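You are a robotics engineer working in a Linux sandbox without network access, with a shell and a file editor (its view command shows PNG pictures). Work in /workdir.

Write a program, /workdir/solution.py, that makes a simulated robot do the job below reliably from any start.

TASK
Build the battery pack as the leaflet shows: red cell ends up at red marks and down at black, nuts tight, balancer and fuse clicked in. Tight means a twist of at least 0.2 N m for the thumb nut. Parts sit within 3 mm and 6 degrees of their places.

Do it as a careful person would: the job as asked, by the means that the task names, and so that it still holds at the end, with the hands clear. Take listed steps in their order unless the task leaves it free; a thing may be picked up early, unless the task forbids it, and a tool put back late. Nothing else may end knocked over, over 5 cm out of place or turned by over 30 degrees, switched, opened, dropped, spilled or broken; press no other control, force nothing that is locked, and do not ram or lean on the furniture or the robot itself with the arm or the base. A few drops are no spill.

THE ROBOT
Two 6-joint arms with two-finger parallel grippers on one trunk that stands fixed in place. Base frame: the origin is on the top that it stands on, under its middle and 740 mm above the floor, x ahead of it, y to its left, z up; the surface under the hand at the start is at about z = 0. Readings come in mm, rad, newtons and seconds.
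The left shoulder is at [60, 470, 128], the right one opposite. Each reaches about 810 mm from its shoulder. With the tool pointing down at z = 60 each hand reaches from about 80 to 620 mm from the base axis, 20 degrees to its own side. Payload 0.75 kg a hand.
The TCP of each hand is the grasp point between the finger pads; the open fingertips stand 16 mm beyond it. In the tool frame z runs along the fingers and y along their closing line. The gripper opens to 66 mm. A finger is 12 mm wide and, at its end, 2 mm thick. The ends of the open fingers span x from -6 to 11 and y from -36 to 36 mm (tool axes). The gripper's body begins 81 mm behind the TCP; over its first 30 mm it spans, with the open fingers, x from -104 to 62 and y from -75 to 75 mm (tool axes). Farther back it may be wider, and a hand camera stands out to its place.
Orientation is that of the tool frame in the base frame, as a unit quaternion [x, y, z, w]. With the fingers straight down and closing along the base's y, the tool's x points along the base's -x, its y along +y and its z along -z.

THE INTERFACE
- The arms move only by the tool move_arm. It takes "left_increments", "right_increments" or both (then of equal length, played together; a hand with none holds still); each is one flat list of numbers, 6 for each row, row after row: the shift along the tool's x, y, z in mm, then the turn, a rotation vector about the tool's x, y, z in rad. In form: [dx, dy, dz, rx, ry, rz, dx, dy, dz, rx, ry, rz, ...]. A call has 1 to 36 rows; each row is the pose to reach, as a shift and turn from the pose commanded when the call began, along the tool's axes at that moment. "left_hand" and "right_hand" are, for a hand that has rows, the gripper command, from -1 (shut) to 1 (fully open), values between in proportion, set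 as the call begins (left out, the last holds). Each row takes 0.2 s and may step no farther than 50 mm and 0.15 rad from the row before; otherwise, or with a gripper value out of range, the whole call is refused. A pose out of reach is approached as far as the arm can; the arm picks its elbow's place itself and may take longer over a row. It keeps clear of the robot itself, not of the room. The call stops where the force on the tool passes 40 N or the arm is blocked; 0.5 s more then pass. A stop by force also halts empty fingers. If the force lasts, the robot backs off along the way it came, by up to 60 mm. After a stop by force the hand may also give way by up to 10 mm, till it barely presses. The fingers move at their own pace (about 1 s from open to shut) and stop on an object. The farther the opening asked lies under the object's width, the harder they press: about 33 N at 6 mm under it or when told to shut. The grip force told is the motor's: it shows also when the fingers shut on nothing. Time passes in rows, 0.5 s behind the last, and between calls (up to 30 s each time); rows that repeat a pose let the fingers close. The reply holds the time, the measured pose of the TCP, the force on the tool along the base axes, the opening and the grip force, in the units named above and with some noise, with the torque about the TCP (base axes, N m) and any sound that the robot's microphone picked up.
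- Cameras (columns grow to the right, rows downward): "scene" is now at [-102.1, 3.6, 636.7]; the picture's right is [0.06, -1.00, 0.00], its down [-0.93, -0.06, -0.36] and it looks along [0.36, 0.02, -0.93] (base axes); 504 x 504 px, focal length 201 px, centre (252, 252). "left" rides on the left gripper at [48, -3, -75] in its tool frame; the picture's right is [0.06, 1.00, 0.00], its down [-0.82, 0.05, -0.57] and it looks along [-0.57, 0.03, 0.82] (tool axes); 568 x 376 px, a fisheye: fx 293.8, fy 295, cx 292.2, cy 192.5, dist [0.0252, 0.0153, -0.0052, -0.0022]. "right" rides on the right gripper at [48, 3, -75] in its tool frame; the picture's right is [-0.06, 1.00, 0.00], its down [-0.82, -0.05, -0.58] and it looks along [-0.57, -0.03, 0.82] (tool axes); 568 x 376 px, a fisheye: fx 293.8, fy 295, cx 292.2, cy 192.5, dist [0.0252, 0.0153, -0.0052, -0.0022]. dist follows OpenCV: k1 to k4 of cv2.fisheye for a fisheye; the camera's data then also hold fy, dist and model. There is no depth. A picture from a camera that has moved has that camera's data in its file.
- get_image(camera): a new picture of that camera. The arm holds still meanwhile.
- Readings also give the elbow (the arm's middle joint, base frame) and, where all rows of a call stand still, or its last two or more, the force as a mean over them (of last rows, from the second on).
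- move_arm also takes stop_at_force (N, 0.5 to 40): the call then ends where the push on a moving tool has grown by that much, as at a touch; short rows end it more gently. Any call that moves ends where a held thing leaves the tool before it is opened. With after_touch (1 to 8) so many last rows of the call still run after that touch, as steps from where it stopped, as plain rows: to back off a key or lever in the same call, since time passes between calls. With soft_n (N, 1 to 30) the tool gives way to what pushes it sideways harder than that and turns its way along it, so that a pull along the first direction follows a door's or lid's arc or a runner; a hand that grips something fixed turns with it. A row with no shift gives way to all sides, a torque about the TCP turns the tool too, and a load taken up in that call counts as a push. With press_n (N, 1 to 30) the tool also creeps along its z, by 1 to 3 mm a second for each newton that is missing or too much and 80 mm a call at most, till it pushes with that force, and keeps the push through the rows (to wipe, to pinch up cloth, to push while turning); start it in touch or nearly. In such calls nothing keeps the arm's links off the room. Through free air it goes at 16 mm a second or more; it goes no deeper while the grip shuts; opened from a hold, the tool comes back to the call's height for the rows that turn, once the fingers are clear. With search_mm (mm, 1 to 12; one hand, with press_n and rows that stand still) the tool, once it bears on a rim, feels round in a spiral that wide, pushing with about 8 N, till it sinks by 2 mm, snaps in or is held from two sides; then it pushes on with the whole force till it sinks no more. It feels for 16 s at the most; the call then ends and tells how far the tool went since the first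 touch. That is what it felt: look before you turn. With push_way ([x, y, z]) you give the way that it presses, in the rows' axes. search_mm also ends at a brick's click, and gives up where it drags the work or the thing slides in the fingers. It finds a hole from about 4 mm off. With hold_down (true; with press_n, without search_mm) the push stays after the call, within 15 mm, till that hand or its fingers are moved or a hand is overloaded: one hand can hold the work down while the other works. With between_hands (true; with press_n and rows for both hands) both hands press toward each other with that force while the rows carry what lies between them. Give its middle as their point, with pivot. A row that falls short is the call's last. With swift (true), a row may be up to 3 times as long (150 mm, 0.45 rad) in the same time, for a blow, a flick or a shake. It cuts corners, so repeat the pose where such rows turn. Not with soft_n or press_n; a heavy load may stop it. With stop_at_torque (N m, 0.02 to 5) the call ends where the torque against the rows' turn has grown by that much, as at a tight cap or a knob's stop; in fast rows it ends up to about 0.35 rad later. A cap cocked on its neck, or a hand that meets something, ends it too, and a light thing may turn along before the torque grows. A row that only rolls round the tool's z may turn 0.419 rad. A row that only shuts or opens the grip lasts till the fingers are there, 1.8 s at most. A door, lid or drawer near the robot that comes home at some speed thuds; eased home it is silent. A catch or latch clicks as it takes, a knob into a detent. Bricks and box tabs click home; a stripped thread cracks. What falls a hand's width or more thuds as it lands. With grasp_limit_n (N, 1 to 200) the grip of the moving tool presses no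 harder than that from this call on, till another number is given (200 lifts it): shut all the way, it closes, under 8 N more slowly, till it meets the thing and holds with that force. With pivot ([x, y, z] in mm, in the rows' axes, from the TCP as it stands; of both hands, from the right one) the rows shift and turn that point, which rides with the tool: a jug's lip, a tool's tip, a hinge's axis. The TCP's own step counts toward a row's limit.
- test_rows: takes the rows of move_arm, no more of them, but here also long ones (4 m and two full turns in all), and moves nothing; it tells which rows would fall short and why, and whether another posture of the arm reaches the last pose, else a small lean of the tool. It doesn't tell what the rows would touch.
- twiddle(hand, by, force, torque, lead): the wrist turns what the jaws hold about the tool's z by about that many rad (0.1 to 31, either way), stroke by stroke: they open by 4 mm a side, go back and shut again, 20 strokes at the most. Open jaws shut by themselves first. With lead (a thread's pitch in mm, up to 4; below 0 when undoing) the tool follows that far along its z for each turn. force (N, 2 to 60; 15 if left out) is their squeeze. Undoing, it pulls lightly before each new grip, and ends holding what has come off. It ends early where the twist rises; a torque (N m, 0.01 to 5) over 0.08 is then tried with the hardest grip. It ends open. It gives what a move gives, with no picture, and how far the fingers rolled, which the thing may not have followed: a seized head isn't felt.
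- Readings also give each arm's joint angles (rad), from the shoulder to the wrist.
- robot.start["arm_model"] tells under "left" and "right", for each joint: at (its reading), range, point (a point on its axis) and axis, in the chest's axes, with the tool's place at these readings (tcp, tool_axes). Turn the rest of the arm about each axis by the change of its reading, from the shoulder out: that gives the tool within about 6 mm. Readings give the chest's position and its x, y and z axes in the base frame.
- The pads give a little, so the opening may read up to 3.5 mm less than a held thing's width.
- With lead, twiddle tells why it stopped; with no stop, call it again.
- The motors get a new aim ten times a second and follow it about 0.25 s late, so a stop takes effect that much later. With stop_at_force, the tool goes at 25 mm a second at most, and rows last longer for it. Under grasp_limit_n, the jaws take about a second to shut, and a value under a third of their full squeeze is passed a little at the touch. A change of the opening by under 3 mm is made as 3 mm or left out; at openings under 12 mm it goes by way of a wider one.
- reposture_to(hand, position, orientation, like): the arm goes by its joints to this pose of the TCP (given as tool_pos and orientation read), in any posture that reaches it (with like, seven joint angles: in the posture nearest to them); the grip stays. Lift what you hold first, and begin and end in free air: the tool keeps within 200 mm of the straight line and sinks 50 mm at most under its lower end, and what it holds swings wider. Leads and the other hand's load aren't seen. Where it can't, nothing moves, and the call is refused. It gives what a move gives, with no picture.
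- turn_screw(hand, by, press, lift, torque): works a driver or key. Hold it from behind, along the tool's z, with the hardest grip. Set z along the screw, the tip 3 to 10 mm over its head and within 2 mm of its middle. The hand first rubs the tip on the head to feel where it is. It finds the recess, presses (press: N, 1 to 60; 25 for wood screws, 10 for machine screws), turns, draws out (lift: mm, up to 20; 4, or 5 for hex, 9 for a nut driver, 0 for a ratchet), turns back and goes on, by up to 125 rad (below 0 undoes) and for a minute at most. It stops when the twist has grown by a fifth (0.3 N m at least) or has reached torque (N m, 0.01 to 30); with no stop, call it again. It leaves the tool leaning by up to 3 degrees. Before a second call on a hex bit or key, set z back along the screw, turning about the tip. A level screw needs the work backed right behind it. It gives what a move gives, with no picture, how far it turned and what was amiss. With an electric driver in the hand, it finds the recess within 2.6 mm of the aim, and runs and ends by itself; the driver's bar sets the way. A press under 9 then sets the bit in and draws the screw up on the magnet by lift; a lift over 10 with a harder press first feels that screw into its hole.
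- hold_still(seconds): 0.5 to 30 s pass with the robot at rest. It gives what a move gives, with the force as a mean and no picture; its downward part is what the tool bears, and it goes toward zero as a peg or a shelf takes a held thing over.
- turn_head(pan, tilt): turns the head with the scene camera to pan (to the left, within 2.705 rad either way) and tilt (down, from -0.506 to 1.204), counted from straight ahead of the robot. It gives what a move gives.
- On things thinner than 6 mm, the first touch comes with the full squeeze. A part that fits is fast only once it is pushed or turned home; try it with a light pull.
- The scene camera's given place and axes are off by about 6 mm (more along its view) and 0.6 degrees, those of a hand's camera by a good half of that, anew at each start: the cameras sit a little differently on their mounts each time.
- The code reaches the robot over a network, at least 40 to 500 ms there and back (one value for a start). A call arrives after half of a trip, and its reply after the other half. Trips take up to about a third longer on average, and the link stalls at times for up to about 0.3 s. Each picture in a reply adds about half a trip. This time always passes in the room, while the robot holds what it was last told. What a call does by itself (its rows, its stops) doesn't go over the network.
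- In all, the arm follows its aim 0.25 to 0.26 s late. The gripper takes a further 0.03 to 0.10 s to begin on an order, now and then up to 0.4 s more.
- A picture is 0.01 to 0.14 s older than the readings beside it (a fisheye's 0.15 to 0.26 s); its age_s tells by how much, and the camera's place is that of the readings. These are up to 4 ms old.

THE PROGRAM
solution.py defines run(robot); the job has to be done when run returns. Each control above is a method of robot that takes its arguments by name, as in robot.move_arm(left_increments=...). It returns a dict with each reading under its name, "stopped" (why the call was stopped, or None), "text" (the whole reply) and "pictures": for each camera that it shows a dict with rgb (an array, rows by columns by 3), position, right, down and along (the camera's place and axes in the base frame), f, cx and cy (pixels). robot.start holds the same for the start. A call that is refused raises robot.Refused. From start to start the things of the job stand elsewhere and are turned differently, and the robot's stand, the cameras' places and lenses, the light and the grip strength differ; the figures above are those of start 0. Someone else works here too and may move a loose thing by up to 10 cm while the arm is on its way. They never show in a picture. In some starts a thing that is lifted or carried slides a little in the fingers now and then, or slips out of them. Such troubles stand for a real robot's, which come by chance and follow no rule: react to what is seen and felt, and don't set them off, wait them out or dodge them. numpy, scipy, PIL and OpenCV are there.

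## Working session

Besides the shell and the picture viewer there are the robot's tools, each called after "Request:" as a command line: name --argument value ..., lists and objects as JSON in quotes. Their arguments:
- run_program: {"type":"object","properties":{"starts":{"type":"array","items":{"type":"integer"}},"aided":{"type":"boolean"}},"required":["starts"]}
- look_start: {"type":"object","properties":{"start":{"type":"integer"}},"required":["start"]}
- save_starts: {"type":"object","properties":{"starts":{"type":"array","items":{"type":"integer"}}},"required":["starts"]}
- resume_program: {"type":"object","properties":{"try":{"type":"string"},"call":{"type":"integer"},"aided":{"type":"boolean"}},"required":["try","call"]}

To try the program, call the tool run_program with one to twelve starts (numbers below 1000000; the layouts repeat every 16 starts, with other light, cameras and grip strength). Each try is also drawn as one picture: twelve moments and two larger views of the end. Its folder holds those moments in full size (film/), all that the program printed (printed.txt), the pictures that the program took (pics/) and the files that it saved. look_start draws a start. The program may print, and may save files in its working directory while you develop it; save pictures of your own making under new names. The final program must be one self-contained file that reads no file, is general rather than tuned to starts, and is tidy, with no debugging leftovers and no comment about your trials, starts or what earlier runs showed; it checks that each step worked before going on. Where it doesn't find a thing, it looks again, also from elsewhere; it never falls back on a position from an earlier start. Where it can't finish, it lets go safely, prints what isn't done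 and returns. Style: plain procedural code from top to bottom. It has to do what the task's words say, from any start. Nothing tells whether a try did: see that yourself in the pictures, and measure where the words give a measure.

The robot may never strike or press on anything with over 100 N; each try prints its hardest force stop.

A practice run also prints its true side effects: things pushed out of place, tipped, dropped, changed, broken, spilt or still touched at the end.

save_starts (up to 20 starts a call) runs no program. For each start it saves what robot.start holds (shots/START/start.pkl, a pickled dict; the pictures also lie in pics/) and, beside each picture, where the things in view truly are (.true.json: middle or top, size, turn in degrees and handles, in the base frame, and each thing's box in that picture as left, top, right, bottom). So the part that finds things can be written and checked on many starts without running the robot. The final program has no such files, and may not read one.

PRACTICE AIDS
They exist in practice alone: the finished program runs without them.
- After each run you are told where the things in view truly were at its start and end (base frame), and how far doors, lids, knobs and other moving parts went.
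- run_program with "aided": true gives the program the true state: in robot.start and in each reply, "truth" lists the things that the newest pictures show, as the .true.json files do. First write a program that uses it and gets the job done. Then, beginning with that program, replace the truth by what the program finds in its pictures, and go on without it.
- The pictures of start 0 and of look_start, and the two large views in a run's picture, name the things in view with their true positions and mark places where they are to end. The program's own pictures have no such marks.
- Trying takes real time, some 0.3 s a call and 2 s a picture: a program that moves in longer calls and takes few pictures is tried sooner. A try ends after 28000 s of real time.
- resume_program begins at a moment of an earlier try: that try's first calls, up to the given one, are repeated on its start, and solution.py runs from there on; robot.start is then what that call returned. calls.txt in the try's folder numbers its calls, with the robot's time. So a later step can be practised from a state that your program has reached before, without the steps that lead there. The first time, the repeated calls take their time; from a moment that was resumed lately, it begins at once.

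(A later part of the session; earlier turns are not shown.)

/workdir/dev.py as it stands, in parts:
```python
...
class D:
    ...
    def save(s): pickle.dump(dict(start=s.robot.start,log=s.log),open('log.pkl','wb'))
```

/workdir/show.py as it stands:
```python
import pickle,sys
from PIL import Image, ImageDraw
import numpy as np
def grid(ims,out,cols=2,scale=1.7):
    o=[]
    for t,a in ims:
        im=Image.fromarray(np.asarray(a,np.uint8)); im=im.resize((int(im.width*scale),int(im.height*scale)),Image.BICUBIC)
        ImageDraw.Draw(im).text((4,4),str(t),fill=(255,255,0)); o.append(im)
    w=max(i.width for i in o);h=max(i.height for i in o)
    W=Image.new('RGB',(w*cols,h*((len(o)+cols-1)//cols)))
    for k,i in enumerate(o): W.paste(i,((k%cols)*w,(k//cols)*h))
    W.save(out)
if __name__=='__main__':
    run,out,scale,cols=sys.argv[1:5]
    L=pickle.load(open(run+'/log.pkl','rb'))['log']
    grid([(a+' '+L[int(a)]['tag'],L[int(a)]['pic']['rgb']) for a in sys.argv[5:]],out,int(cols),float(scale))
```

View /workdir/v/out.png

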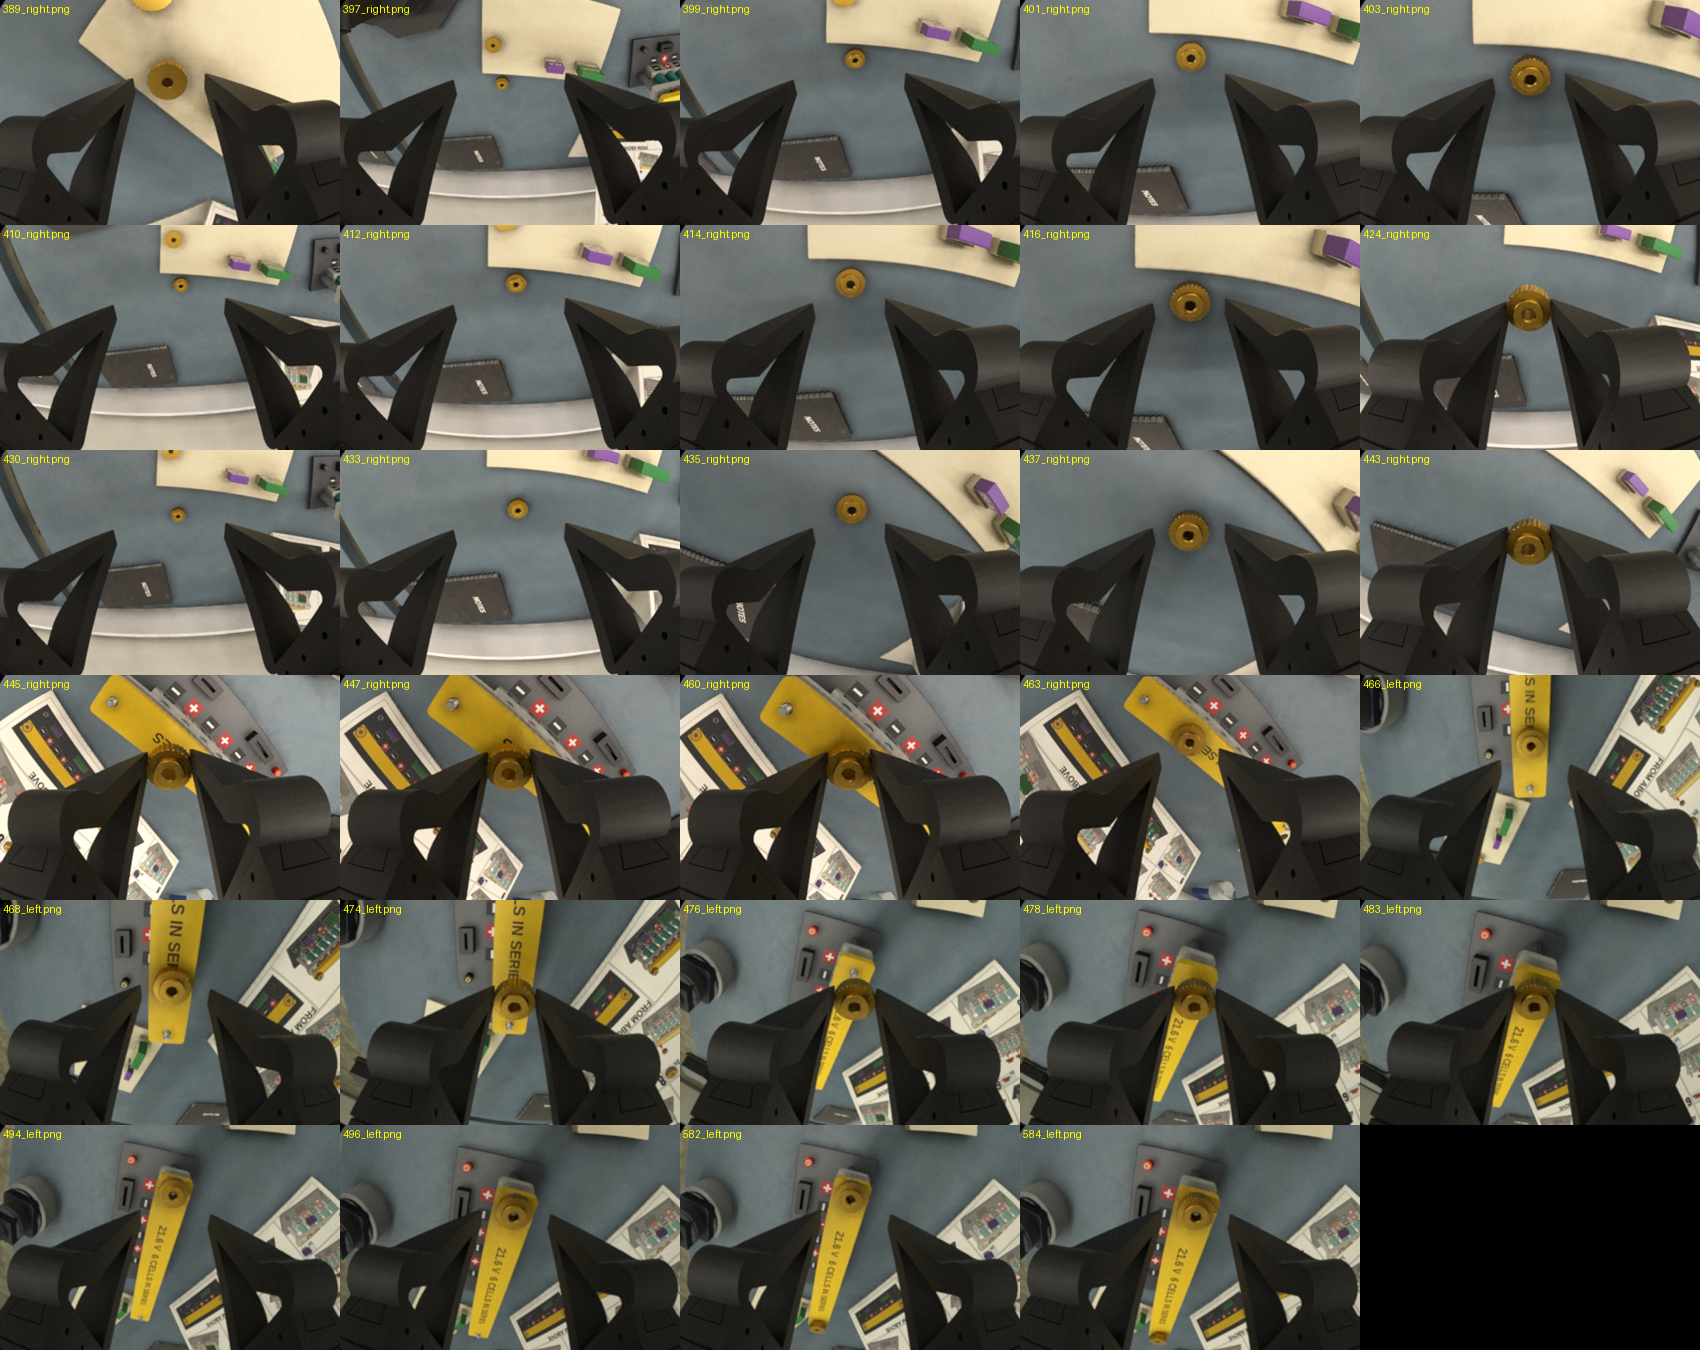

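```bash
cd /workdir; grep -aE 'slipped out|has shifted' runs/*/printed.txt | cut -c1-120; python3 - <<'EOF'
from PIL import Image, ImageDraw
import glob
spec=[(389,280,135),(333,290,150),(397,272,140),(399,293,98),(401,287,95),(403,285,125),(416,285,128),(424,283,135),(443,283,150),(445,283,150),(474,290,175),(476,290,172),(526,285,150),(529,285,150),(531,285,150),(584,297,130)]
ims=[]
for n,x,y in spec:
    f=glob.glob(f'runs/032_start71/pics/{n:03d}_*.png')[0]
    im=Image.open(f).convert('RGB').crop((x-65,y-65,x+65,y+65)).resize((390,390),Image.BICUBIC); ImageDraw.Draw(im).text((3,3),f.split('/')[-1],fill=(255,255,0)); ims.append(im)
W=4; H=(len(ims)+W-1)//W
out=Image.new('RGB',(W*390,H*390))
for i,im in enumerate(ims): out.paste(im,((i%W)*390,(i//W)*390))
out.save('v/out.png')
EOF
cat src/a_geometry.py
```

```text
runs/017_start4/printed.txt:FAILED ('bar slipped out', 'bar')
runs/026_start25/printed.txt:Setback: the frame slipped out
runs/028_start28/printed.txt:Setback: the cell 2 slipped out
runs/028_start34/printed.txt:Setback: the cell 6 slipped out
runs/030_start49/printed.txt:Setback: the cell 6 slipped out
runs/031_start59/printed.txt:Setback: the frame has shifted in the fingers
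runs/031_start59/printed.txt:Setback: the frame has shifted in the fingers
runs/031_start59/printed.txt:Setback: the nut 2 slipped out
runs/031_start62/printed.txt:Setback: the cell 5 has shifted in the fingers
runs/031_start62/printed.txt:Setback: the nut 1 slipped out
runs/032_start64/printed.txt:Setback: the cell 2 slipped out
runs/032_start71/printed.txt:Setback: the nut 1 slipped out
runs/032_start71/printed.txt:Setback: the nut 1 slipped out
runs/032_start71/printed.txt:Setback: the nut 1 has shifted in the fingers
runs/032_start75/printed.txt:Setback: the cell 4 has shifted in the fingers
runs/032_start75/printed.txt:Setback: the frame has shifted in the fingers
runs/032_start75/printed.txt:Setback: the bar slipped out
import itertools
from types import SimpleNamespace

import cv2
import numpy as np
from scipy.spatial.transform import Rotation

S = SimpleNamespace()
HANDS = ("left", "right")
UP = np.array([0.0, 0.0, 1.0])
DEG = np.pi / 180


class Setback(Exception):
    """A step went wrong: why, and which thing, if any, has to be looked for."""

    def __init__(self, why, lost=None):
        super().__init__(why)
        self.lost = lost


# ---------------------------------------------------------------- poses (4 x 4, mm and rad)

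def pose(shift=(0, 0, 0), turn=(0, 0, 0)):
    T = np.eye(4)
    T[:3, :3] = cv2.Rodrigues(np.array(turn, float))[0]
    T[:3, 3] = shift
    return T


def flat(x, y, z, yaw=0.0):
    return pose((x, y, z), (0, 0, yaw))


def inverse(T):
    return np.linalg.inv(T)


def apply(T, points):
    return np.asarray(points, float) @ T[:3, :3].T + T[:3, 3]


def turn_of(T):
    return Rotation.from_matrix(T[:3, :3]).as_rotvec()


def yaw_of(T):
    return np.arctan2(T[1, 0], T[0, 0])


def wrap(angle, period=2 * np.pi):
    return (angle + period / 2) % period - period / 2


def unit(v):
    return v / (np.linalg.norm(v, axis=-1, keepdims=True) + 1e-12)


def shifted(T, by):
    return pose(by) @ T


def between(A, B, share):
    T = A @ pose(turn=share * turn_of(inverse(A) @ B))
    T[:3, 3] = A[:3, 3] + share * (B[:3, 3] - A[:3, 3])
    return T


def apart(A, B):
    """Shift and turn, along the base axes, that take pose A to pose B."""
    return np.r_[B[:3, 3] - A[:3, 3], turn_of(B @ inverse(A))]


def moved(T, step):
    M = pose(turn=step[3:]) @ T
    M[:3, 3] = T[:3, 3] + step[:3]
    return M


# ---------------------------------------------------------------- shapes made of boxes and rods

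def box(x, y, z, colour, holes=(), bevel=0.0):
    """Spans along x, y and z; holes (x, y, radius) go through along z, and begin under their bevel."""
    return dict(low=np.array([x[0], y[0], z[0]], float), high=np.array([x[1], y[1], z[1]], float),
                colour=colour, holes=holes, bevel=bevel)


def rod(x, y, radius, z, colour):
    return dict(box(around(x, 2 * radius), around(y, 2 * radius), z, colour), rod=np.array([x, y, radius, *z], float))


def around(middle, size):
    return middle - size / 2, middle + size / 2


def line_points(a, b, spacing=1.0):
    count = max(1, int(round(np.linalg.norm(b - a) / spacing)) - 2)
    share = (np.arange(count) + 1.5) / (count + 2)
    return np.c_[a + np.outer(share, b - a), np.tile(unit(b - a), (count, 1))]


def circle_points(x, y, radius, z):
    a = np.linspace(0, 2 * np.pi, max(16, int(6.3 * radius)), endpoint=False)
    return np.c_[x + radius * np.cos(a), y + radius * np.sin(a), np.full(len(a), z), -np.sin(a), np.cos(a), 0 * a]


def shape(solids):
    """Adds points along all edges (place and direction) to a list of solids."""
    edges = []
    for s in solids:
        if "rod" in s:
            x, y, radius, z0, z1 = s["rod"]
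            edges += [circle_points(x, y, radius, z) for z in ((z0, z1) if z1 - z0 > 0.5 else (z1,))]
            continue
        low, high = s["low"], s["high"]
        levels = [(a, b) if b - a > 0.5 else (b,) for a, b in zip(low, high)]
        for i, j, k in ((0, 1, 2), (1, 2, 0), (2, 0, 1)):
            for u in levels[j] if len(levels[i]) == 2 else ():
                for v in levels[k]:
                    a, b = low.copy(), high.copy()
                    a[[j, k]] = b[[j, k]] = u, v
                    edges.append(line_points(a, b))
        edges += [circle_points(*hole, high[2] - s["bevel"]) for hole in s["holes"]]
    boxes = np.array([(s["low"], s["high"]) for s in solids])
    return dict(solids=solids, edges=np.vstack(edges), boxes=boxes, low=boxes.min((0, 1)) - 1, high=boxes.max((0, 1)) + 1)


def corners_of(boxes):
    return np.vstack([np.where(pick, boxes[:, 0], boxes[:, 1]) for pick in np.ndindex(2, 2, 2)])


def room_between(boxes, points):
    """How far the nearest point stays outside the boxes (below 0: inside)."""
    return np.maximum(boxes[:, None, 0] - points, points - boxes[:, None, 1]).max(2).min(initial=1000)


def cross_box(low, high, eye, rays):
    a, b = (low - eye) / rays, (high - eye) / rays
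    near = np.minimum(a, b)
    return near, near.max(1), np.maximum(a, b).min(1)


def cross_tube(x, y, radius, eye, rays):
    ox, oy = eye[0] - x, eye[1] - y
    a = rays[:, 0] ** 2 + rays[:, 1] ** 2
    b = ox * rays[:, 0] + oy * rays[:, 1]
    square = b * b - a * (ox * ox + oy * oy - radius * radius)
    root = np.sqrt(np.maximum(square, 0))
    return np.where(square > 0, (-b - root) / a, np.inf), (-b + root) / a


def cast_solid(solid, eye, rays):
    """How far each ray goes before it meets the solid, and the surface's normal there."""
    normal = np.zeros_like(rays)
    if "rod" in solid:
        x, y, radius, z0, z1 = solid["rod"]
        near, far = cross_tube(x, y, radius, eye, rays)
        a, b = (z0 - eye[2]) / rays[:, 2], (z1 - eye[2]) / rays[:, 2]
        t, far = np.maximum(near, np.minimum(a, b)), np.minimum(far, np.maximum(a, b))
        t[(t >= far) | (t < 0)] = np.inf
        side = np.isfinite(t) & (t == near)
        normal[:, 2] = -np.sign(rays[:, 2]) * ~side
        normal[side, :2] = (eye[:2] + t[side, None] * rays[side, :2] - (x, y)) / radius
        return t, normal
    near, t, far = cross_box(solid["low"], solid["high"], eye, rays)
    face = near.argmax(1)
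    normal[np.arange(len(t)), face] = -np.sign(rays[np.arange(len(t)), face])
    t[(t >= far) | (t < 0)] = np.inf
    rim = t + solid["bevel"] / np.abs(rays[:, 2])
    for x, y, radius in solid["holes"]:
        enter, wall = cross_tube(x, y, radius, eye, rays)
        inside = (enter < rim) & (rim < wall) & (face == 2)
        t[inside] = np.where(wall < far, wall, np.inf)[inside]
        normal[inside] = -UP
    return t, normal


def cast(things, eye, rays):
    """Distance and colour of what each ray meets among the (shape, pose) pairs or on the table.
    There are three colours: in light from above, in the hand's shadow, where metal is dark, and where metal glares."""
    depth = np.where(rays[:, 2] < 0, -(eye[2] + 2) / np.minimum(rays[:, 2], -1e-6), 1e6)
    colour = np.tile(np.outer((1, 0.6, 1), TABLE), (len(rays), 1, 1))
    for form, T in things:
        own_eye, own_rays = apply(inverse(T), eye), rays @ T[:3, :3] + 1e-9
        _, near, far = cross_box(form["low"], form["high"], own_eye, own_rays)
        some = np.flatnonzero((near < far) & (near < depth) & (far > 0))
        for solid in form["solids"] if len(some) else ():
            t, normal = cast_solid(solid, own_eye, own_rays[some])
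            nearer = t < depth[some]
            if nearer.any():
                rise = normal[nearer] @ T[2, :3]
                depth[some[nearer]] = t[nearer]
                lit, own = 0.64 + np.where(rise > 0, 0.36, 0.16) * rise, np.array(solid["colour"])
                looks = (own, 0.35 * own, WOOD) if solid["colour"] in METALS else (own, own, own)
                colour[some[nearer]] = np.c_[lit, 0.75 - 0.15 * abs(rise), lit][..., None] * np.array(looks)
    return depth, colour


# ---------------------------------------------------------------- cameras

def to_pixels(lens, points):
    """Pixels of points that are given in the camera's frame."""
    off = np.hypot(points[..., 0], points[..., 1]) + 1e-9
    if "dist" in lens:
        a = np.minimum(np.arctan2(off, points[..., 2]), 1.5)
        scale = a * np.polyval(np.r_[lens["dist"][::-1], 1], a * a) / off
    else:
        scale = 1 / np.maximum(points[..., 2], 1.0)
    return np.stack([lens["f"] * scale * points[..., 0] + lens["cx"] - 0.5,
                     lens.get("fy", lens["f"]) * scale * points[..., 1] + lens["cy"] - 0.5], -1)


def pick_up(image, pixels):
    """The image's values at pixels (an array of rows by columns by 2)."""
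    return cv2.remap(image, pixels.astype(np.float32), None, cv2.INTER_LINEAR, borderMode=cv2.BORDER_REPLICATE)


def is_free(view, pixels):
    """Which pixels lie in the picture and off the fingers."""
    columns, rows = np.clip(np.round(pixels), 0, np.array(view["free"].shape[::-1]) - 1).astype(int).T
    return view["free"][rows, columns] > 0


def visible_edges(view, eye_pose, form, T, things, most=500):
    """Points on the edges of a thing that the camera should see, with the step in colour across each."""
    eye = eye_pose[:3, 3]
    own_eye = apply(inverse(T), eye)
    edges = [form["edges"]]
    for x, y, radius, z0, z1 in [s["rod"] for s in form["solids"] if "rod" in s]:
        toward = own_eye[:2] - (x, y)
        if z1 - z0 > 2 and np.linalg.norm(toward) > 1.2 * radius:
            for a in np.arctan2(toward[1], toward[0]) + np.array([-1, 1]) * np.arccos(radius / np.linalg.norm(toward)):
                foot = np.array([x + radius * np.cos(a), y + radius * np.sin(a), z0])
                edges.append(line_points(foot, foot + (z1 - z0) * UP))
    edges = np.vstack(edges)
    points = apply(T, edges[:, :3])
    reach = np.linalg.norm(points - eye, axis=1)
    across = np.cross(unit(points - eye), edges[:, 3:] @ T[:3, :3].T)
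    length = np.linalg.norm(across, axis=1) * view["f"] / reach
    length *= is_free(view, to_pixels(view, apply(inverse(eye_pose), points)))
    keep = np.diff(np.floor(np.cumsum(length) / max(1.5, length.sum() / (3 * most))), prepend=0) > 0
    edges, points, reach, across = edges[keep], points[keep], reach[keep], unit(across[keep])
    if not len(edges):
        return edges, np.zeros((0, 3, 3))
    seen = [cast(things, eye, unit(points + across * (side * reach / view["f"])[:, None] - eye))
            for side in (-1.2, 1.2, -0.1, 0.1)]
    step = seen[1][1] - seen[0][1]
    keep = np.abs(np.minimum(seen[2][0], seen[3][0]) - reach) < 3 + reach / view["f"]
    size = (step[:, 0] ** 2).sum(1)
    keep &= (size > 30 ** 2) & (((seen[3][1] - seen[2][1]) * step)[:, 0].sum(1) > 0.5 * size)
    return edges[keep], step[keep]


def edge_pixels(view, relative, edges):
    """For edge points of a thing at a pose relative to the camera: their pixels, the edges' normals in the
    picture, and how the pixels move with a small shift and turn of the thing along its own axes."""
    points = apply(relative, edges[:, :3])
    pixels = to_pixels(view, points)
    slope = (to_pixels(view, points[:, None] + 0.01 * relative[:3, :3].T) - pixels[:, None]).transpose(0, 2, 1) / 0.01
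    along = unit(np.einsum("nij,nj->ni", slope, edges[:, 3:]))
    return pixels, np.c_[-along[:, 1], along[:, 0]], np.concatenate([slope, np.cross(edges[:, None, :3], slope)], 2)


def nearest_edges(view, pixels, normals, steps, span):
    """For each point, how far along its normal the picture has an edge with an expected step in colour,
    and how clear that edge is (0 to 1)."""
    offsets = np.arange(-span - 1.5, span + 1.51, 0.5)
    profile = pick_up(view["image"], pixels[:, None] + normals[:, None] * offsets[None, :, None])
    change = profile[:, 4:] - profile[:, :-4]
    offsets = offsets[2:-2]
    size = np.linalg.norm(steps, axis=2).mean(1)
    strength = np.einsum("nsc,nlc->nsl", change, unit(steps)).max(2)
    likeness = np.clip(strength / (np.linalg.norm(change, axis=2) + 1), 0, 1)
    clear = np.clip(strength / (6 + 0.22 * size[:, None]), 0, 1) * np.clip((likeness - 0.4) / 0.4, 0, 1)
    peak = (strength[:, 1:-1] >= strength[:, :-2]) & (strength[:, 1:-1] > strength[:, 2:])
    merit = peak * clear[:, 1:-1] * np.sqrt(np.abs(strength[:, 1:-1])) / (1 + 2 * (offsets[1:-1] / span) ** 2)
    n, best = np.arange(len(pixels)), merit.argmax(1) + 1
    a, b, c = strength[n, best - 1], strength[n, best], strength[n, best + 1]
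    fraction = np.clip((a - c) / np.minimum(2 * (a - 2 * b + c), -1e-6), -0.5, 0.5)
    return offsets[best] + 0.5 * fraction, clear[n, best] * (merit[n, best - 1] > 0)
```

View /workdir/v/out.png

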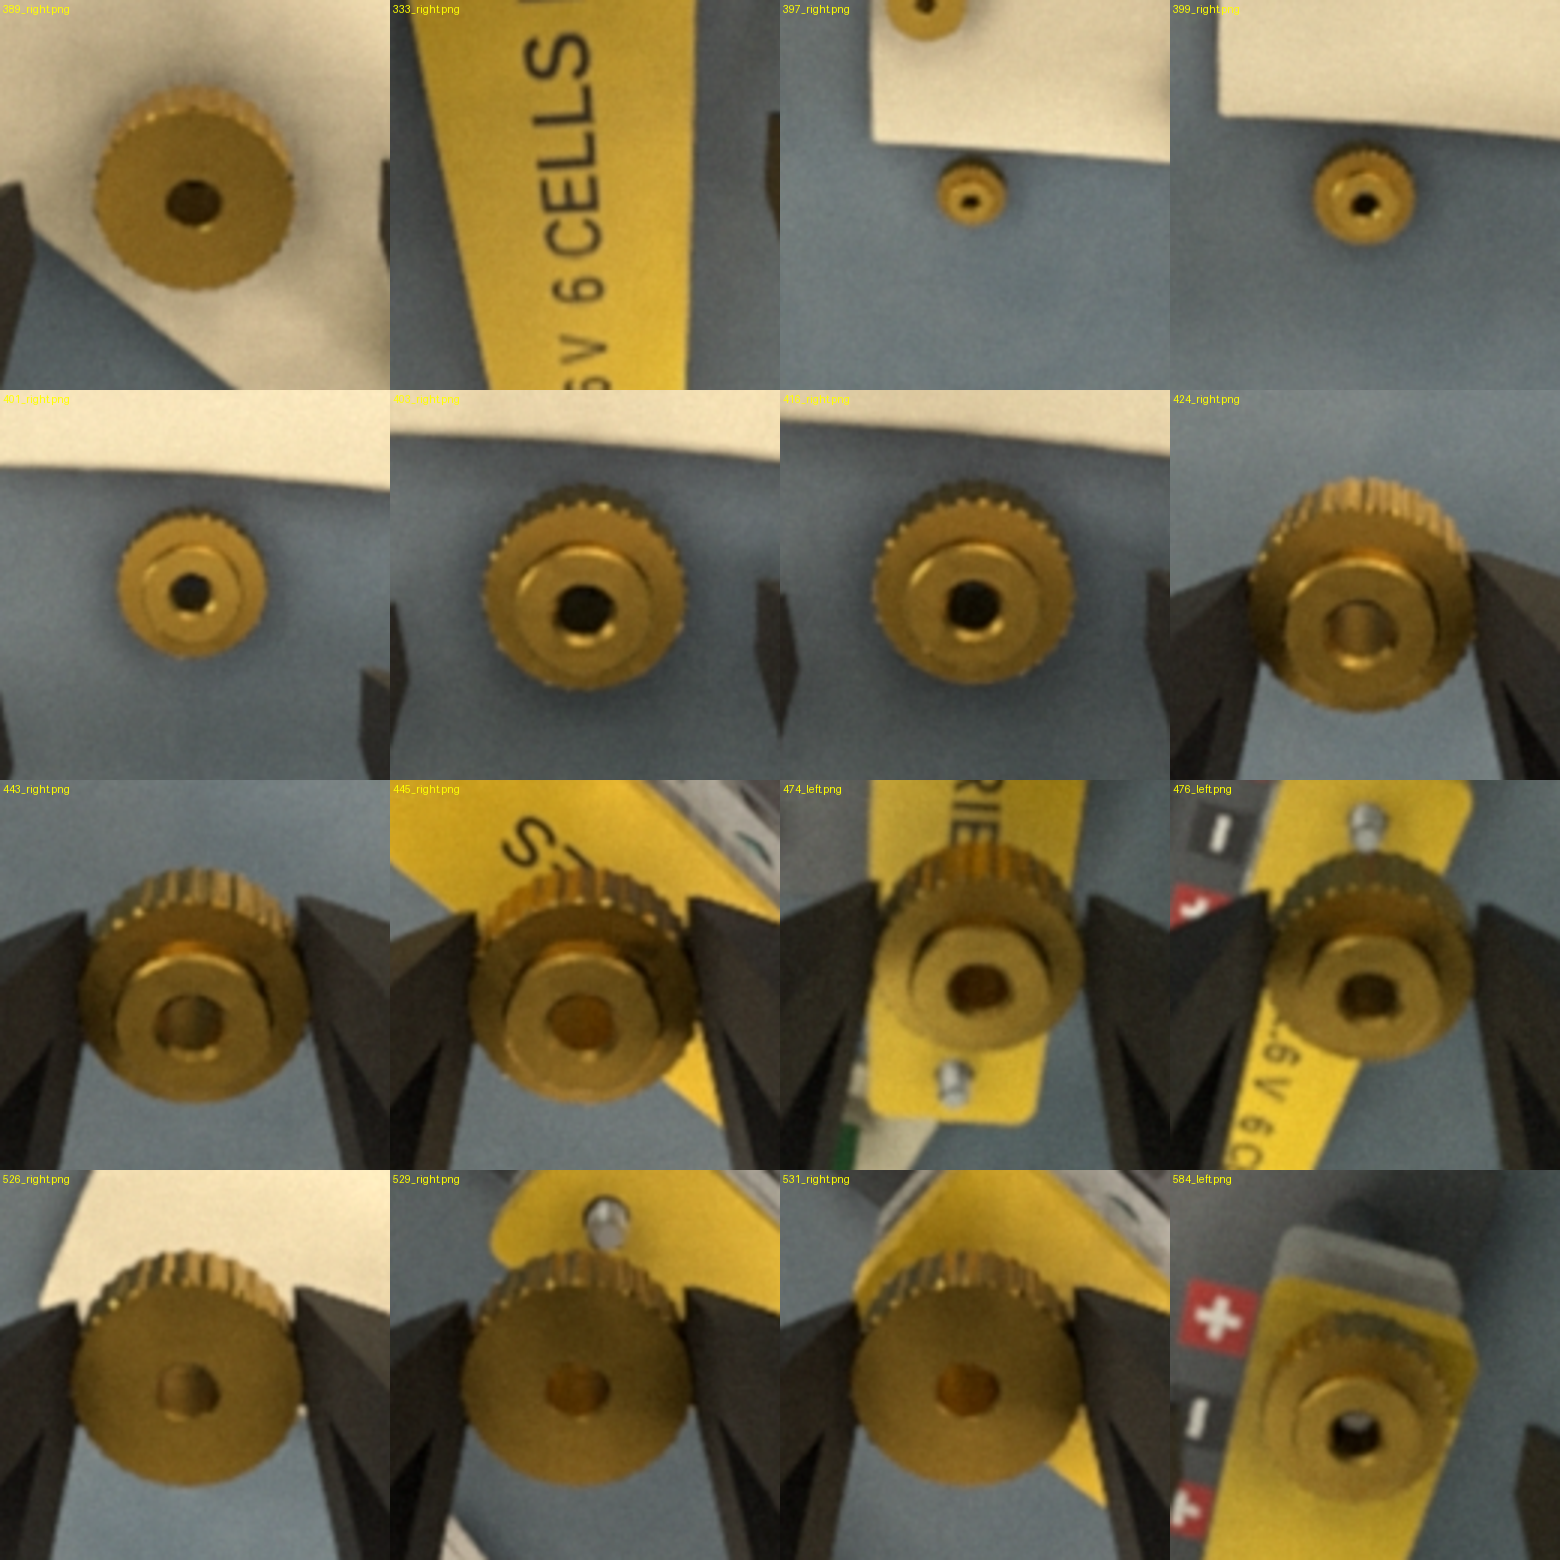

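```bash
cd /workdir; for r in 017_start4 026_start25 028_start28 028_start34 030_start49 031_start59 031_start62; do echo "== $r"; grep -a -B4 'slipped out' runs/$r/printed.txt | cut -c1-260; done; cat runs/032_start75/printed.txt; ls runs/032_start75/pics | grep png | tail -60 | tr '\n' ' '
```

```text
== 017_start4
grip miss [ 0.1 -0.4  1.3  0.2  0.2 -0.2]
   [245] move r r2 {'right_hand': -1.0} t=433.2 p=[2.9, -238.7, 18.6] F=[0.7, 3.7, 6.5] gap=31.6  
   [246] move r r5  t=434.9 p=[2.2, -238.8, 43.2] F=[1.8, 1.3, -6.7] gap=31.6  
   [247] move r r20  t=436.8 p=[1.0, -239.1, 120.8] F=[0.6, 0.4, -0.3] gap=0.0 stopped in row 4 (right hand): the held thing left the tool; the commanded pose is now the measured one stopped in row 4 (right hand): the held thing left the tool; the commanded po
FAILED ('bar slipped out', 'bar')
== 026_start25
   [166] move l r6  t=331.8 p=[13.0, 169.6, 18.8] F=[-0.5, -1.6, 3.5] gap=49.9  
   [167] move l r2 {'left_hand': -1.0} t=333.2 p=[13.0, 169.3, 18.6] F=[1.2, -1.1, 3.7] gap=31.4  
   [168] move l r5  t=334.9 p=[12.4, 169.9, 43.5] F=[-0.6, 0.2, -6.3] gap=31.4  
   [169] move l r26  t=337.4 p=[14.4, 170.8, 147.9] F=[-0.3, 0.9, -0.5] gap=0.0 stopped in row 5 (left hand): the held thing left the tool; the commanded pose is now the measured one stopped in row 5 (left hand): the held thing left the tool; the commanded pos
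Setback: the frame slipped out
== 028_start28
   [65] move l r2  t=169.1 p=[167.4, 298.3, 96.5] F=[-4.9, 2.5, -2.6] gap=37.1  
   [66] move l r6  t=171.3 p=[166.6, 300.2, 71.5] F=[-1.6, -0.8, 4.7] gap=37.1  
   [67] move l r2 {'left_hand': -1.0} t=173.0 p=[166.8, 300.2, 70.8] F=[0.1, -2.9, 3.9] gap=20.0  
   [68] move l r5  t=175.4 p=[169.8, 301.2, 97.3] F=[0.4, 1.8, 1.9] gap=0.0 stopped in row 5 (left hand): the held thing left the tool; the commanded pose is now the measured one stopped in row 5 (left hand): the held thing left the tool; the commanded pose is
Setback: the cell 2 slipped out
== 028_start34
   [116] move l r2  t=238.2 p=[223.8, 354.6, 100.6] F=[-4.3, 1.6, -2.0] gap=36.9  
   [117] move l r6  t=240.1 p=[224.4, 356.4, 73.0] F=[-0.5, -1.4, 3.8] gap=36.9  
   [118] move l r2 {'left_hand': -1.0} t=241.6 p=[224.3, 357.2, 72.5] F=[2.9, -0.1, 2.9] gap=19.9  
   [119] move l r5  t=243.6 p=[223.6, 357.7, 100.3] F=[-0.3, 0.4, 0.2] gap=0.0 stopped in row 5 (left hand): the held thing left the tool; the commanded pose is now the measured one stopped in row 5 (left hand): the held thing left the tool; the commanded pose
Setback: the cell 6 slipped out
== 030_start49
   [124] move l r6  t=241.2 p=[306.4, 399.7, 69.3] F=[0.4, -1.3, 3.6] gap=37.1  
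   [125] move l r2  t=242.2 p=[307.0, 400.7, 72.5] F=[-0.3, 0.9, -5.1] gap=37.1  
   [126] move l r2 {'left_hand': -1.0} t=243.4 p=[307.2, 400.6, 72.9] F=[-1.9, 0.6, -0.1] gap=20.0  
   [127] move l r5  t=245.4 p=[306.8, 401.0, 97.8] F=[2.2, -1.9, 0.3] gap=0.0 stopped in row 5 (left hand): the held thing left the tool; the commanded pose is now the measured one stopped in row 5 (left hand): the held thing left the tool; the commanded pose 
Setback: the cell 6 slipped out
== 031_start59
   <547> bar: 0.65  step [-0.1 -0.  -0.1 -0.  -0.1  0. ] (0.1s)
   <547> nut 2: 0.78  step [ 0.5  0.   0.   0.1 -0.   0. ] (0.6s)
   [548] move r r3  t=1403.1 p=[191.6, -106.9, 139.8] F=[-1.8, -1.2, -18.5] gap=24.5  
   [549] move r r6  t=1405.0 p=[194.4, -108.3, 174.3] F=[-0.8, -1.9, 0.2] gap=0.0 stopped in row 4 (right hand): the held thing left the tool; the commanded pose is now the measured one stopped in row 4 (right hand): the held thing left the tool; the commanded
Setback: the nut 2 slipped out
== 031_start62
   [304] move r r2  t=607.0 p=[283.9, -366.6, 44.5] F=[-1.3, -0.6, 2.1] gap=41.5  
   [305] move r r4  t=608.5 p=[286.5, -366.4, 29.6] F=[-0.3, 1.6, 3.5] gap=41.5  
   [306] move r r2 {'right_hand': -1.0} t=610.0 p=[286.0, -366.7, 29.2] F=[0.7, 0.3, 5.6] gap=24.8  
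   [307] move r r5  t=612.0 p=[287.3, -365.6, 56.3] F=[-2.9, 0.4, 0.8] gap=0.0 stopped in row 5 (right hand): the held thing left the tool; the commanded pose is now the measured one stopped in row 5 (right hand): the held thing left the tool; the commanded po
Setback: the nut 1 slipped out
Setback: the cell 4 has shifted in the fingers
Setback: the frame has shifted in the fingers
Setback: the bar slipped out
Setback: the bar isn't found
Setback: the bar isn't found
Setback: no grip gets the bar to its place
Setback: no grip gets the bar to its place
Setback: the bar isn't found
Setback: the bar isn't found
Setback: the bar isn't found
Stopped: the bar isn't found. Not done: bar, nut, nut, tight nuts, balancer, fuse
484_left.png 486_left.png 488_right.png 490_left.png 493_right.png 495_left.png 497_scene.png 499_left.png 501_left.png 503_left.png 505_left.png 507_left.png 509_right.png 511_left.png 513_right.png 516_left.png 518_left.png 520_left.png 522_right.png 524_right.png 526_right.png 528_right.png 530_right.png 533_right.png 534_scene.png 536_left.png 538_left.png 540_left.png 542_left.png 544_left.png 546_right.png 548_left.png 550_right.png 552_left.png 555_left.png 557_left.png 559_right.png 561_right.png 563_right.png 565_right.png 567_right.png 569_right.png 570_scene.png 572_left.png 574_left.png 576_left.png 578_left.png 580_left.png 582_right.png 584_left.png 586_right.png 588_left.png 591_left.png 593_left.png 595_right.png 597_right.png 599_right.png 601_right.png 603_right.png 605_right.png 
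```

```bash
cd /workdir; python3 - <<'EOF'
from PIL import Image, ImageDraw
import glob
fs=sorted(glob.glob('runs/032_start75/pics/*.png'),key=lambda f:int(f.split('/')[-1].split('_')[0]))
fs=[f for f in fs if int(f.split('/')[-1].split('_')[0])>=295][:12]
ims=[]
for f in fs:
    im=Image.open(f).convert('RGB').resize((568,376)); ImageDraw.Draw(im).text((3,3),f.split('/')[-1],fill=(255,255,0)); ims.append(im)
W=3; H=(len(ims)+W-1)//W
out=Image.new('RGB',(W*568,H*376))
for i,im in enumerate(ims): out.paste(im,((i%W)*568,(i//W)*376))
out.save('v/out.png')
EOF
cat views.py lib.py | head -80; cat mock.py
```

```text
# python3 views.py RUN out.png cols scale [raw] [crop=x0,y0,x1,y1] n...
from lib import *
import lib
def load(run,n):
    f=min(glob.glob(f'{run}/views/????[lrs].pkl'),key=lambda p:abs(int(p[-9:-5])-int(n)-.1)); source,pic,st,truth=pickle.load(open(f,'rb')); S.pushed=set(); vars(S).update(st)
    return f,source,pic,make_view(source,pic)
def after(f):
    if os.path.exists(f+'.after'):
        x=pickle.load(open(f+'.after','rb'))
        if isinstance(x,dict): S.pose=x
        else: S.pose,S.carrier=x
if __name__=='__main__':
    run,out,cols,sc=sys.argv[1:5]; ims=[]; raw='raw' in sys.argv; sc=float(sc)
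    crop=[list(map(int,a[5:].split(','))) for a in sys.argv if a.startswith('crop=')]
    for n in [a for a in sys.argv[5:] if a.isdigit()]:
        f,source,pic,v=load(run,n)
        after(f)
        im=cv2.resize(pic['rgb'],None,fx=sc,fy=sc,interpolation=cv2.INTER_CUBIC) if raw else overlay(v,pic['rgb'],sc=sc)
        if crop: x0,y0,x1,y1=[int(c*sc) for c in crop[0]]; im=im[y0:y1,x0:x1]
        ims.append((n,im))
    sheet(ims,out,int(cols),1)
import glob,pickle,sys,time,json,os
for _p in sorted(glob.glob('/workdir/src/[a-y]_*.py')): exec(compile(open(_p).read(),_p,'exec'))
from show import grid as sheet
np.set_printoptions(precision=2,suppress=True,linewidth=200)
def overlay(view,rgb,names=None,sc=2):
    im=cv2.resize(np.uint8(rgb),None,fx=sc,fy=sc,interpolation=cv2.INTER_CUBIC); cam=view['camera']
    for n in names or known():
        e,st=visible_edges(view,place(cam),form_of(n),place(n),scenery(known()))
        if not len(e): continue
        px,nr,_=edge_pixels(view,relative(cam,n),e); o,w=nearest_edges(view,px,nr,st,2)
        for u,ok in zip(px,(w>.4)&(abs(o)<1)): cv2.circle(im,(int((u[0]+.5)*sc*16-8),int((u[1]+.5)*sc*16-8)),9,(0,255,0) if ok else (255,0,255),-1,cv2.LINE_AA,4)
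    return im

def to_rays(lens, pixels):
    """Unit rays, in the camera's frame, through pixels."""
    xy = (np.asarray(pixels, float) + 0.5 - (lens["cx"], lens["cy"])) / (lens["f"], lens.get("fy", lens["f"]))
    if "dist" not in lens:
        return unit(np.c_[xy, np.ones(len(xy))])
    a = off = np.linalg.norm(xy, axis=1) + 1e-9
    for _ in range(5):
        a = off / np.polyval(np.r_[lens["dist"][::-1], 1], a * a)
    return np.c_[xy * (np.sin(a) / off)[:, None], np.cos(a)]


"""kinematic stand-in for the robot: python3 mock.py layout [first_step] [event ...]"""
import sys,os,pickle,copy,time,types,numpy as np,cv2
os.chdir('/workdir')
import t3 as W
from scipy.spatial.transform import Rotation
k=int(sys.argv[1]); first=int(sys.argv[2]); EVENTS=sys.argv[3:]
W.setup(k); WS=W.S; rng=np.random.default_rng(k)
for h in W.HANDS: WS.pose[h]=rng.normal(size=6)*np.array([.3,.4,.5,1.5,1.5,1.5])*W.DEG
for n in W.CELLS: W.carry(n,'cell tray')
for n in W.LINKS+W.NUTS+['balancer','fuse']: W.carry(n,'parts tray')
class Refused(Exception): pass
class Robot:
    Refused=Refused
    def __init__(s):
        s.s0=pickle.load(open(f'shots/{k}/start.pkl','rb')); s.aim=dict(WS.joints); s.t=0; s.held={}; s.rays={}; s.tq={h:0 for h in W.HANDS}; s.z={}
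        s.start=dict(s.s0); s.start['pictures']={c:s.render(c) for c in('scene','left','right')}
    def render(s,c):
        p=dict(s.s0['pictures'][c]); T=W.place(c+' camera'); H,Wd=p['rgb'].shape[:2]
        if c not in s.rays: s.rays[c]=W.to_rays(p,np.stack(np.meshgrid(np.arange(Wd),np.arange(H)),-1).reshape(-1,2))
        col=W.cast(W.scenery(W.known()),T[:3,3],s.rays[c]@T[:3,:3].T)[1][:,0].reshape(H,Wd,3)
        im=np.ascontiguousarray(np.clip(col,0,255).astype(np.uint8))
        if c!='scene':
            for side in(1,-1):
                px=W.to_pixels(p,W.apply(W.inverse(WS.pose[c+' camera']),(lambda o:np.vstack([np.linspace(a,b,12) for a,b in zip(o,o[1:])]))(W.finger_outline(side,WS.gap[c]))))
                cv2.fillPoly(im,[np.int32(np.r_[px,[[side*2000,2000],[side*2000,px[0,1]]]]*16)],(35,35,35),cv2.LINE_AA,4)
        p['rgb']=cv2.GaussianBlur(im,(0,0),.7); return p
    def reply(s,stopped=None,**more):
        r=dict(stopped=stopped,time_s=round(s.t,1),text='',**more)
        for h in W.HANDS:
            T=W.forward(h,WS.joints[h])[0]; j=np.zeros(7); j[W.JOINTS]=WS.joints[h]
            r.update({h+'_tool_pos':T[:3,3].round(1).tolist(),h+'_orientation':Rotation.from_matrix(T[:3,:3]).as_quat().tolist(),h+'_finger_gap':round(WS.gap[h],1),h+'_joint angles':j.tolist(),
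               h+'_contact_force':[0,0,0],h+'_wrist_torque':[0,0,s.tq[h]],h+'_grasp_force':30.*(h in s.held)})
        return r
    def get_image(s,camera): s.t+=1; return dict(pictures={camera:s.render(camera)},stopped=None,text="")
    def release(s,h):
        n=s.held.pop(h,None)
        if n and WS.carrier[n]==h:
            if n in s.held.values(): return W.carry(n,W.other(h))
            W.carry(n,'base')
            for kind,seat in W.STEPS:
                if kind==W.kind_of(n) and np.linalg.norm((WS.pose[n]-seat)[:3,3])<5: WS.pose[n][:3,3]=seat[:3,3]
    def grip(s,h,gap):
        if gap>WS.gap[h]+1: s.release(h); WS.gap[h]=gap; return
        if h in s.held: return
        T=W.place(h); best=None
        for n in W.THINGS[4:]:
            ds=[min(W.cast([(W.form_of(n),W.place(n))],W.apply(T,(x,-sg*WS.gap[h]/2,z)),sg*T[None,:3,1])[0][0] for x in(-2,0,2,6) for z in(7,9,10.5,12,13.5,15.5)) for sg in(1,-1)]
            if sum(ds)<WS.gap[h]-gap: best=n,ds
        if not best: WS.gap[h]=gap; return
        n,ds=best; WS.gap[h]-=sum(ds)+.8; s.held[h]=n
        if n not in s.z: W.carry(n,h); WS.pose[n][1,3]-=(ds[0]-ds[1])/2
    def move_arm(s,**kw):
        h='left' if 'left_increments' in kw else 'right'; rows=np.array(kw[h+'_increments']).reshape(-1,6); more={}; stopped=None
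        if len(rows)>36: raise Refused('rows')
        if h+'_hand' in kw: s.grip(h,(kw[h+'_hand']+1)*33)
        T0=W.forward(h,s.aim[h])[0]; last=np.eye(4); n=s.held.get(h); s.tq[h]=.12; tw=0
        for r in rows:
            M=W.pose(r[:3],r[3:]); d=W.apart(np.eye(4),W.inverse(last)@M); last=M
            if np.linalg.norm(d[:3])>50 or np.linalg.norm(d[3:])>(.419 if np.linalg.norm(d[3:5])<.01 else .15): raise Refused(f'step {d}')
            s.aim[h]=W.backward(h,T0@M,s.aim[h]); s.t+=.2
            WS.joints[h]=np.clip(WS.joints[h],s.aim[h]-W.DEAD_BAND,s.aim[h]+W.DEAD_BAND)
            if n in W.NUTS and n not in s.z and abs(d[5])>.2 and np.linalg.norm(d[:3])<1: s.z[n]=115; WS.joints[h]=WS.joints[h].copy(); W.put(n,W.flat(W.ROW,108*np.sign(W.relative('base',n)[1,3]),115),'base',0)
            if n in s.z:
                s.z[n]-=d[5]/6.283; WS.pose[n][2,3]=s.z[n]; tw=max(0,(108.8-s.z[n])*1.6); s.tq[h]=.12+tw
                if tw>kw.get('stop_at_torque',9): stopped='torque'; break
            if 'press_n' in kw and n in W.HOLDERS and np.linalg.norm(W.relative('base',n)[:3,3]-(W.SOCKET_ROW,55 if n=='balancer' else -55,14))<4: more['heard']='snap'; stopped='sank'
            for e in list(EVENTS):
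                what,name,*a=e.split(':'); name=name.replace('_',' ')
                if what=='drop' and n and W.kind_of(n)==name and W.place(n)[2,3]>50:
                    EVENTS.remove(e); s.held.pop(h); WS.gap[h]=0; rest=sum([W.falls_of(n,A) for A in (np.eye(4),W.OVER,W.SIDE)],[]); rest=rest[int(a[3])%len(rest)]
                    W.put(n,W.shifted(rest,np.r_[W.place(n)[:2,3]+(float(a[0]),float(a[1])),float(a[2])]),None,0); print('EVENT',e,W.place(n)[:3,3]); n=None
                    stopped=f'stopped in row 1 ({h} hand): the held thing left the tool'; s.aim[h]=WS.joints[h]
                if what=='shift' and n and W.kind_of(n)==name and WS.carrier[n]==h and W.place(n)[2,3]>float(a[2]):
                    EVENTS.remove(e); WS.pose[n]=W.pose(W.PAD,(0,float(a[1])*W.DEG,0))@W.pose(np.array([0,0,float(a[0])])-W.PAD)@WS.pose[n]; print('EVENT',e)
                if what=='move' and s.t>float(a[3]) and W.place(h)[2,3]>150 and np.linalg.norm((W.place(h)[:3,3]-W.place(name)[:3,3])[:2])<200:
                    EVENTS.remove(e); W.carry(name,None); WS.pose[name]=W.shifted(WS.pose[name],(float(a[0]),float(a[1]),float(a[2]))); print('EVENT',e)
            if stopped: break
        s.t+=.8; return s.reply(stopped,**more)
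steps=[]
for kind,seat in W.STEPS[:first]:
    if seat is not None:
        n=W.next_part(kind,seat); seat=W.flat(*seat[:2,3],109) if kind=='nut' else seat; W.put(n,seat,'base',0); WS.built[n]=seat; steps.append((n,seat))
robot=Robot()
for n,_ in steps:
    if n in W.NUTS: robot.z[n]=109.3
import glob
G={'__name__':'sol'}
exec(compile(''.join(open(p).read() for p in sorted(glob.glob('src/[a-y]_*.py')))+open('hooks.py').read()+open('dev1.py').read(),'mocksol','exec'),G)
os.makedirs(f'/tmp/mock{os.getpid()}',exist_ok=True); os.chdir(f'/tmp/mock{os.getpid()}')
if first:
    def survey():
        for n in W.known(): G['put'](n,WS.pose[n].copy(),WS.carrier[n],G['doubt'](1,.5,.3,.3))
        G['S'].built=dict(steps)
    G['survey']=survey
G['STEPS']=G['STEPS'][first:int(os.environ.get('LAST',99))]
G['run'](robot)
print({n:W.relative('base',n)[:3,3].round(0).tolist() for n in W.THINGS[4:]})
```

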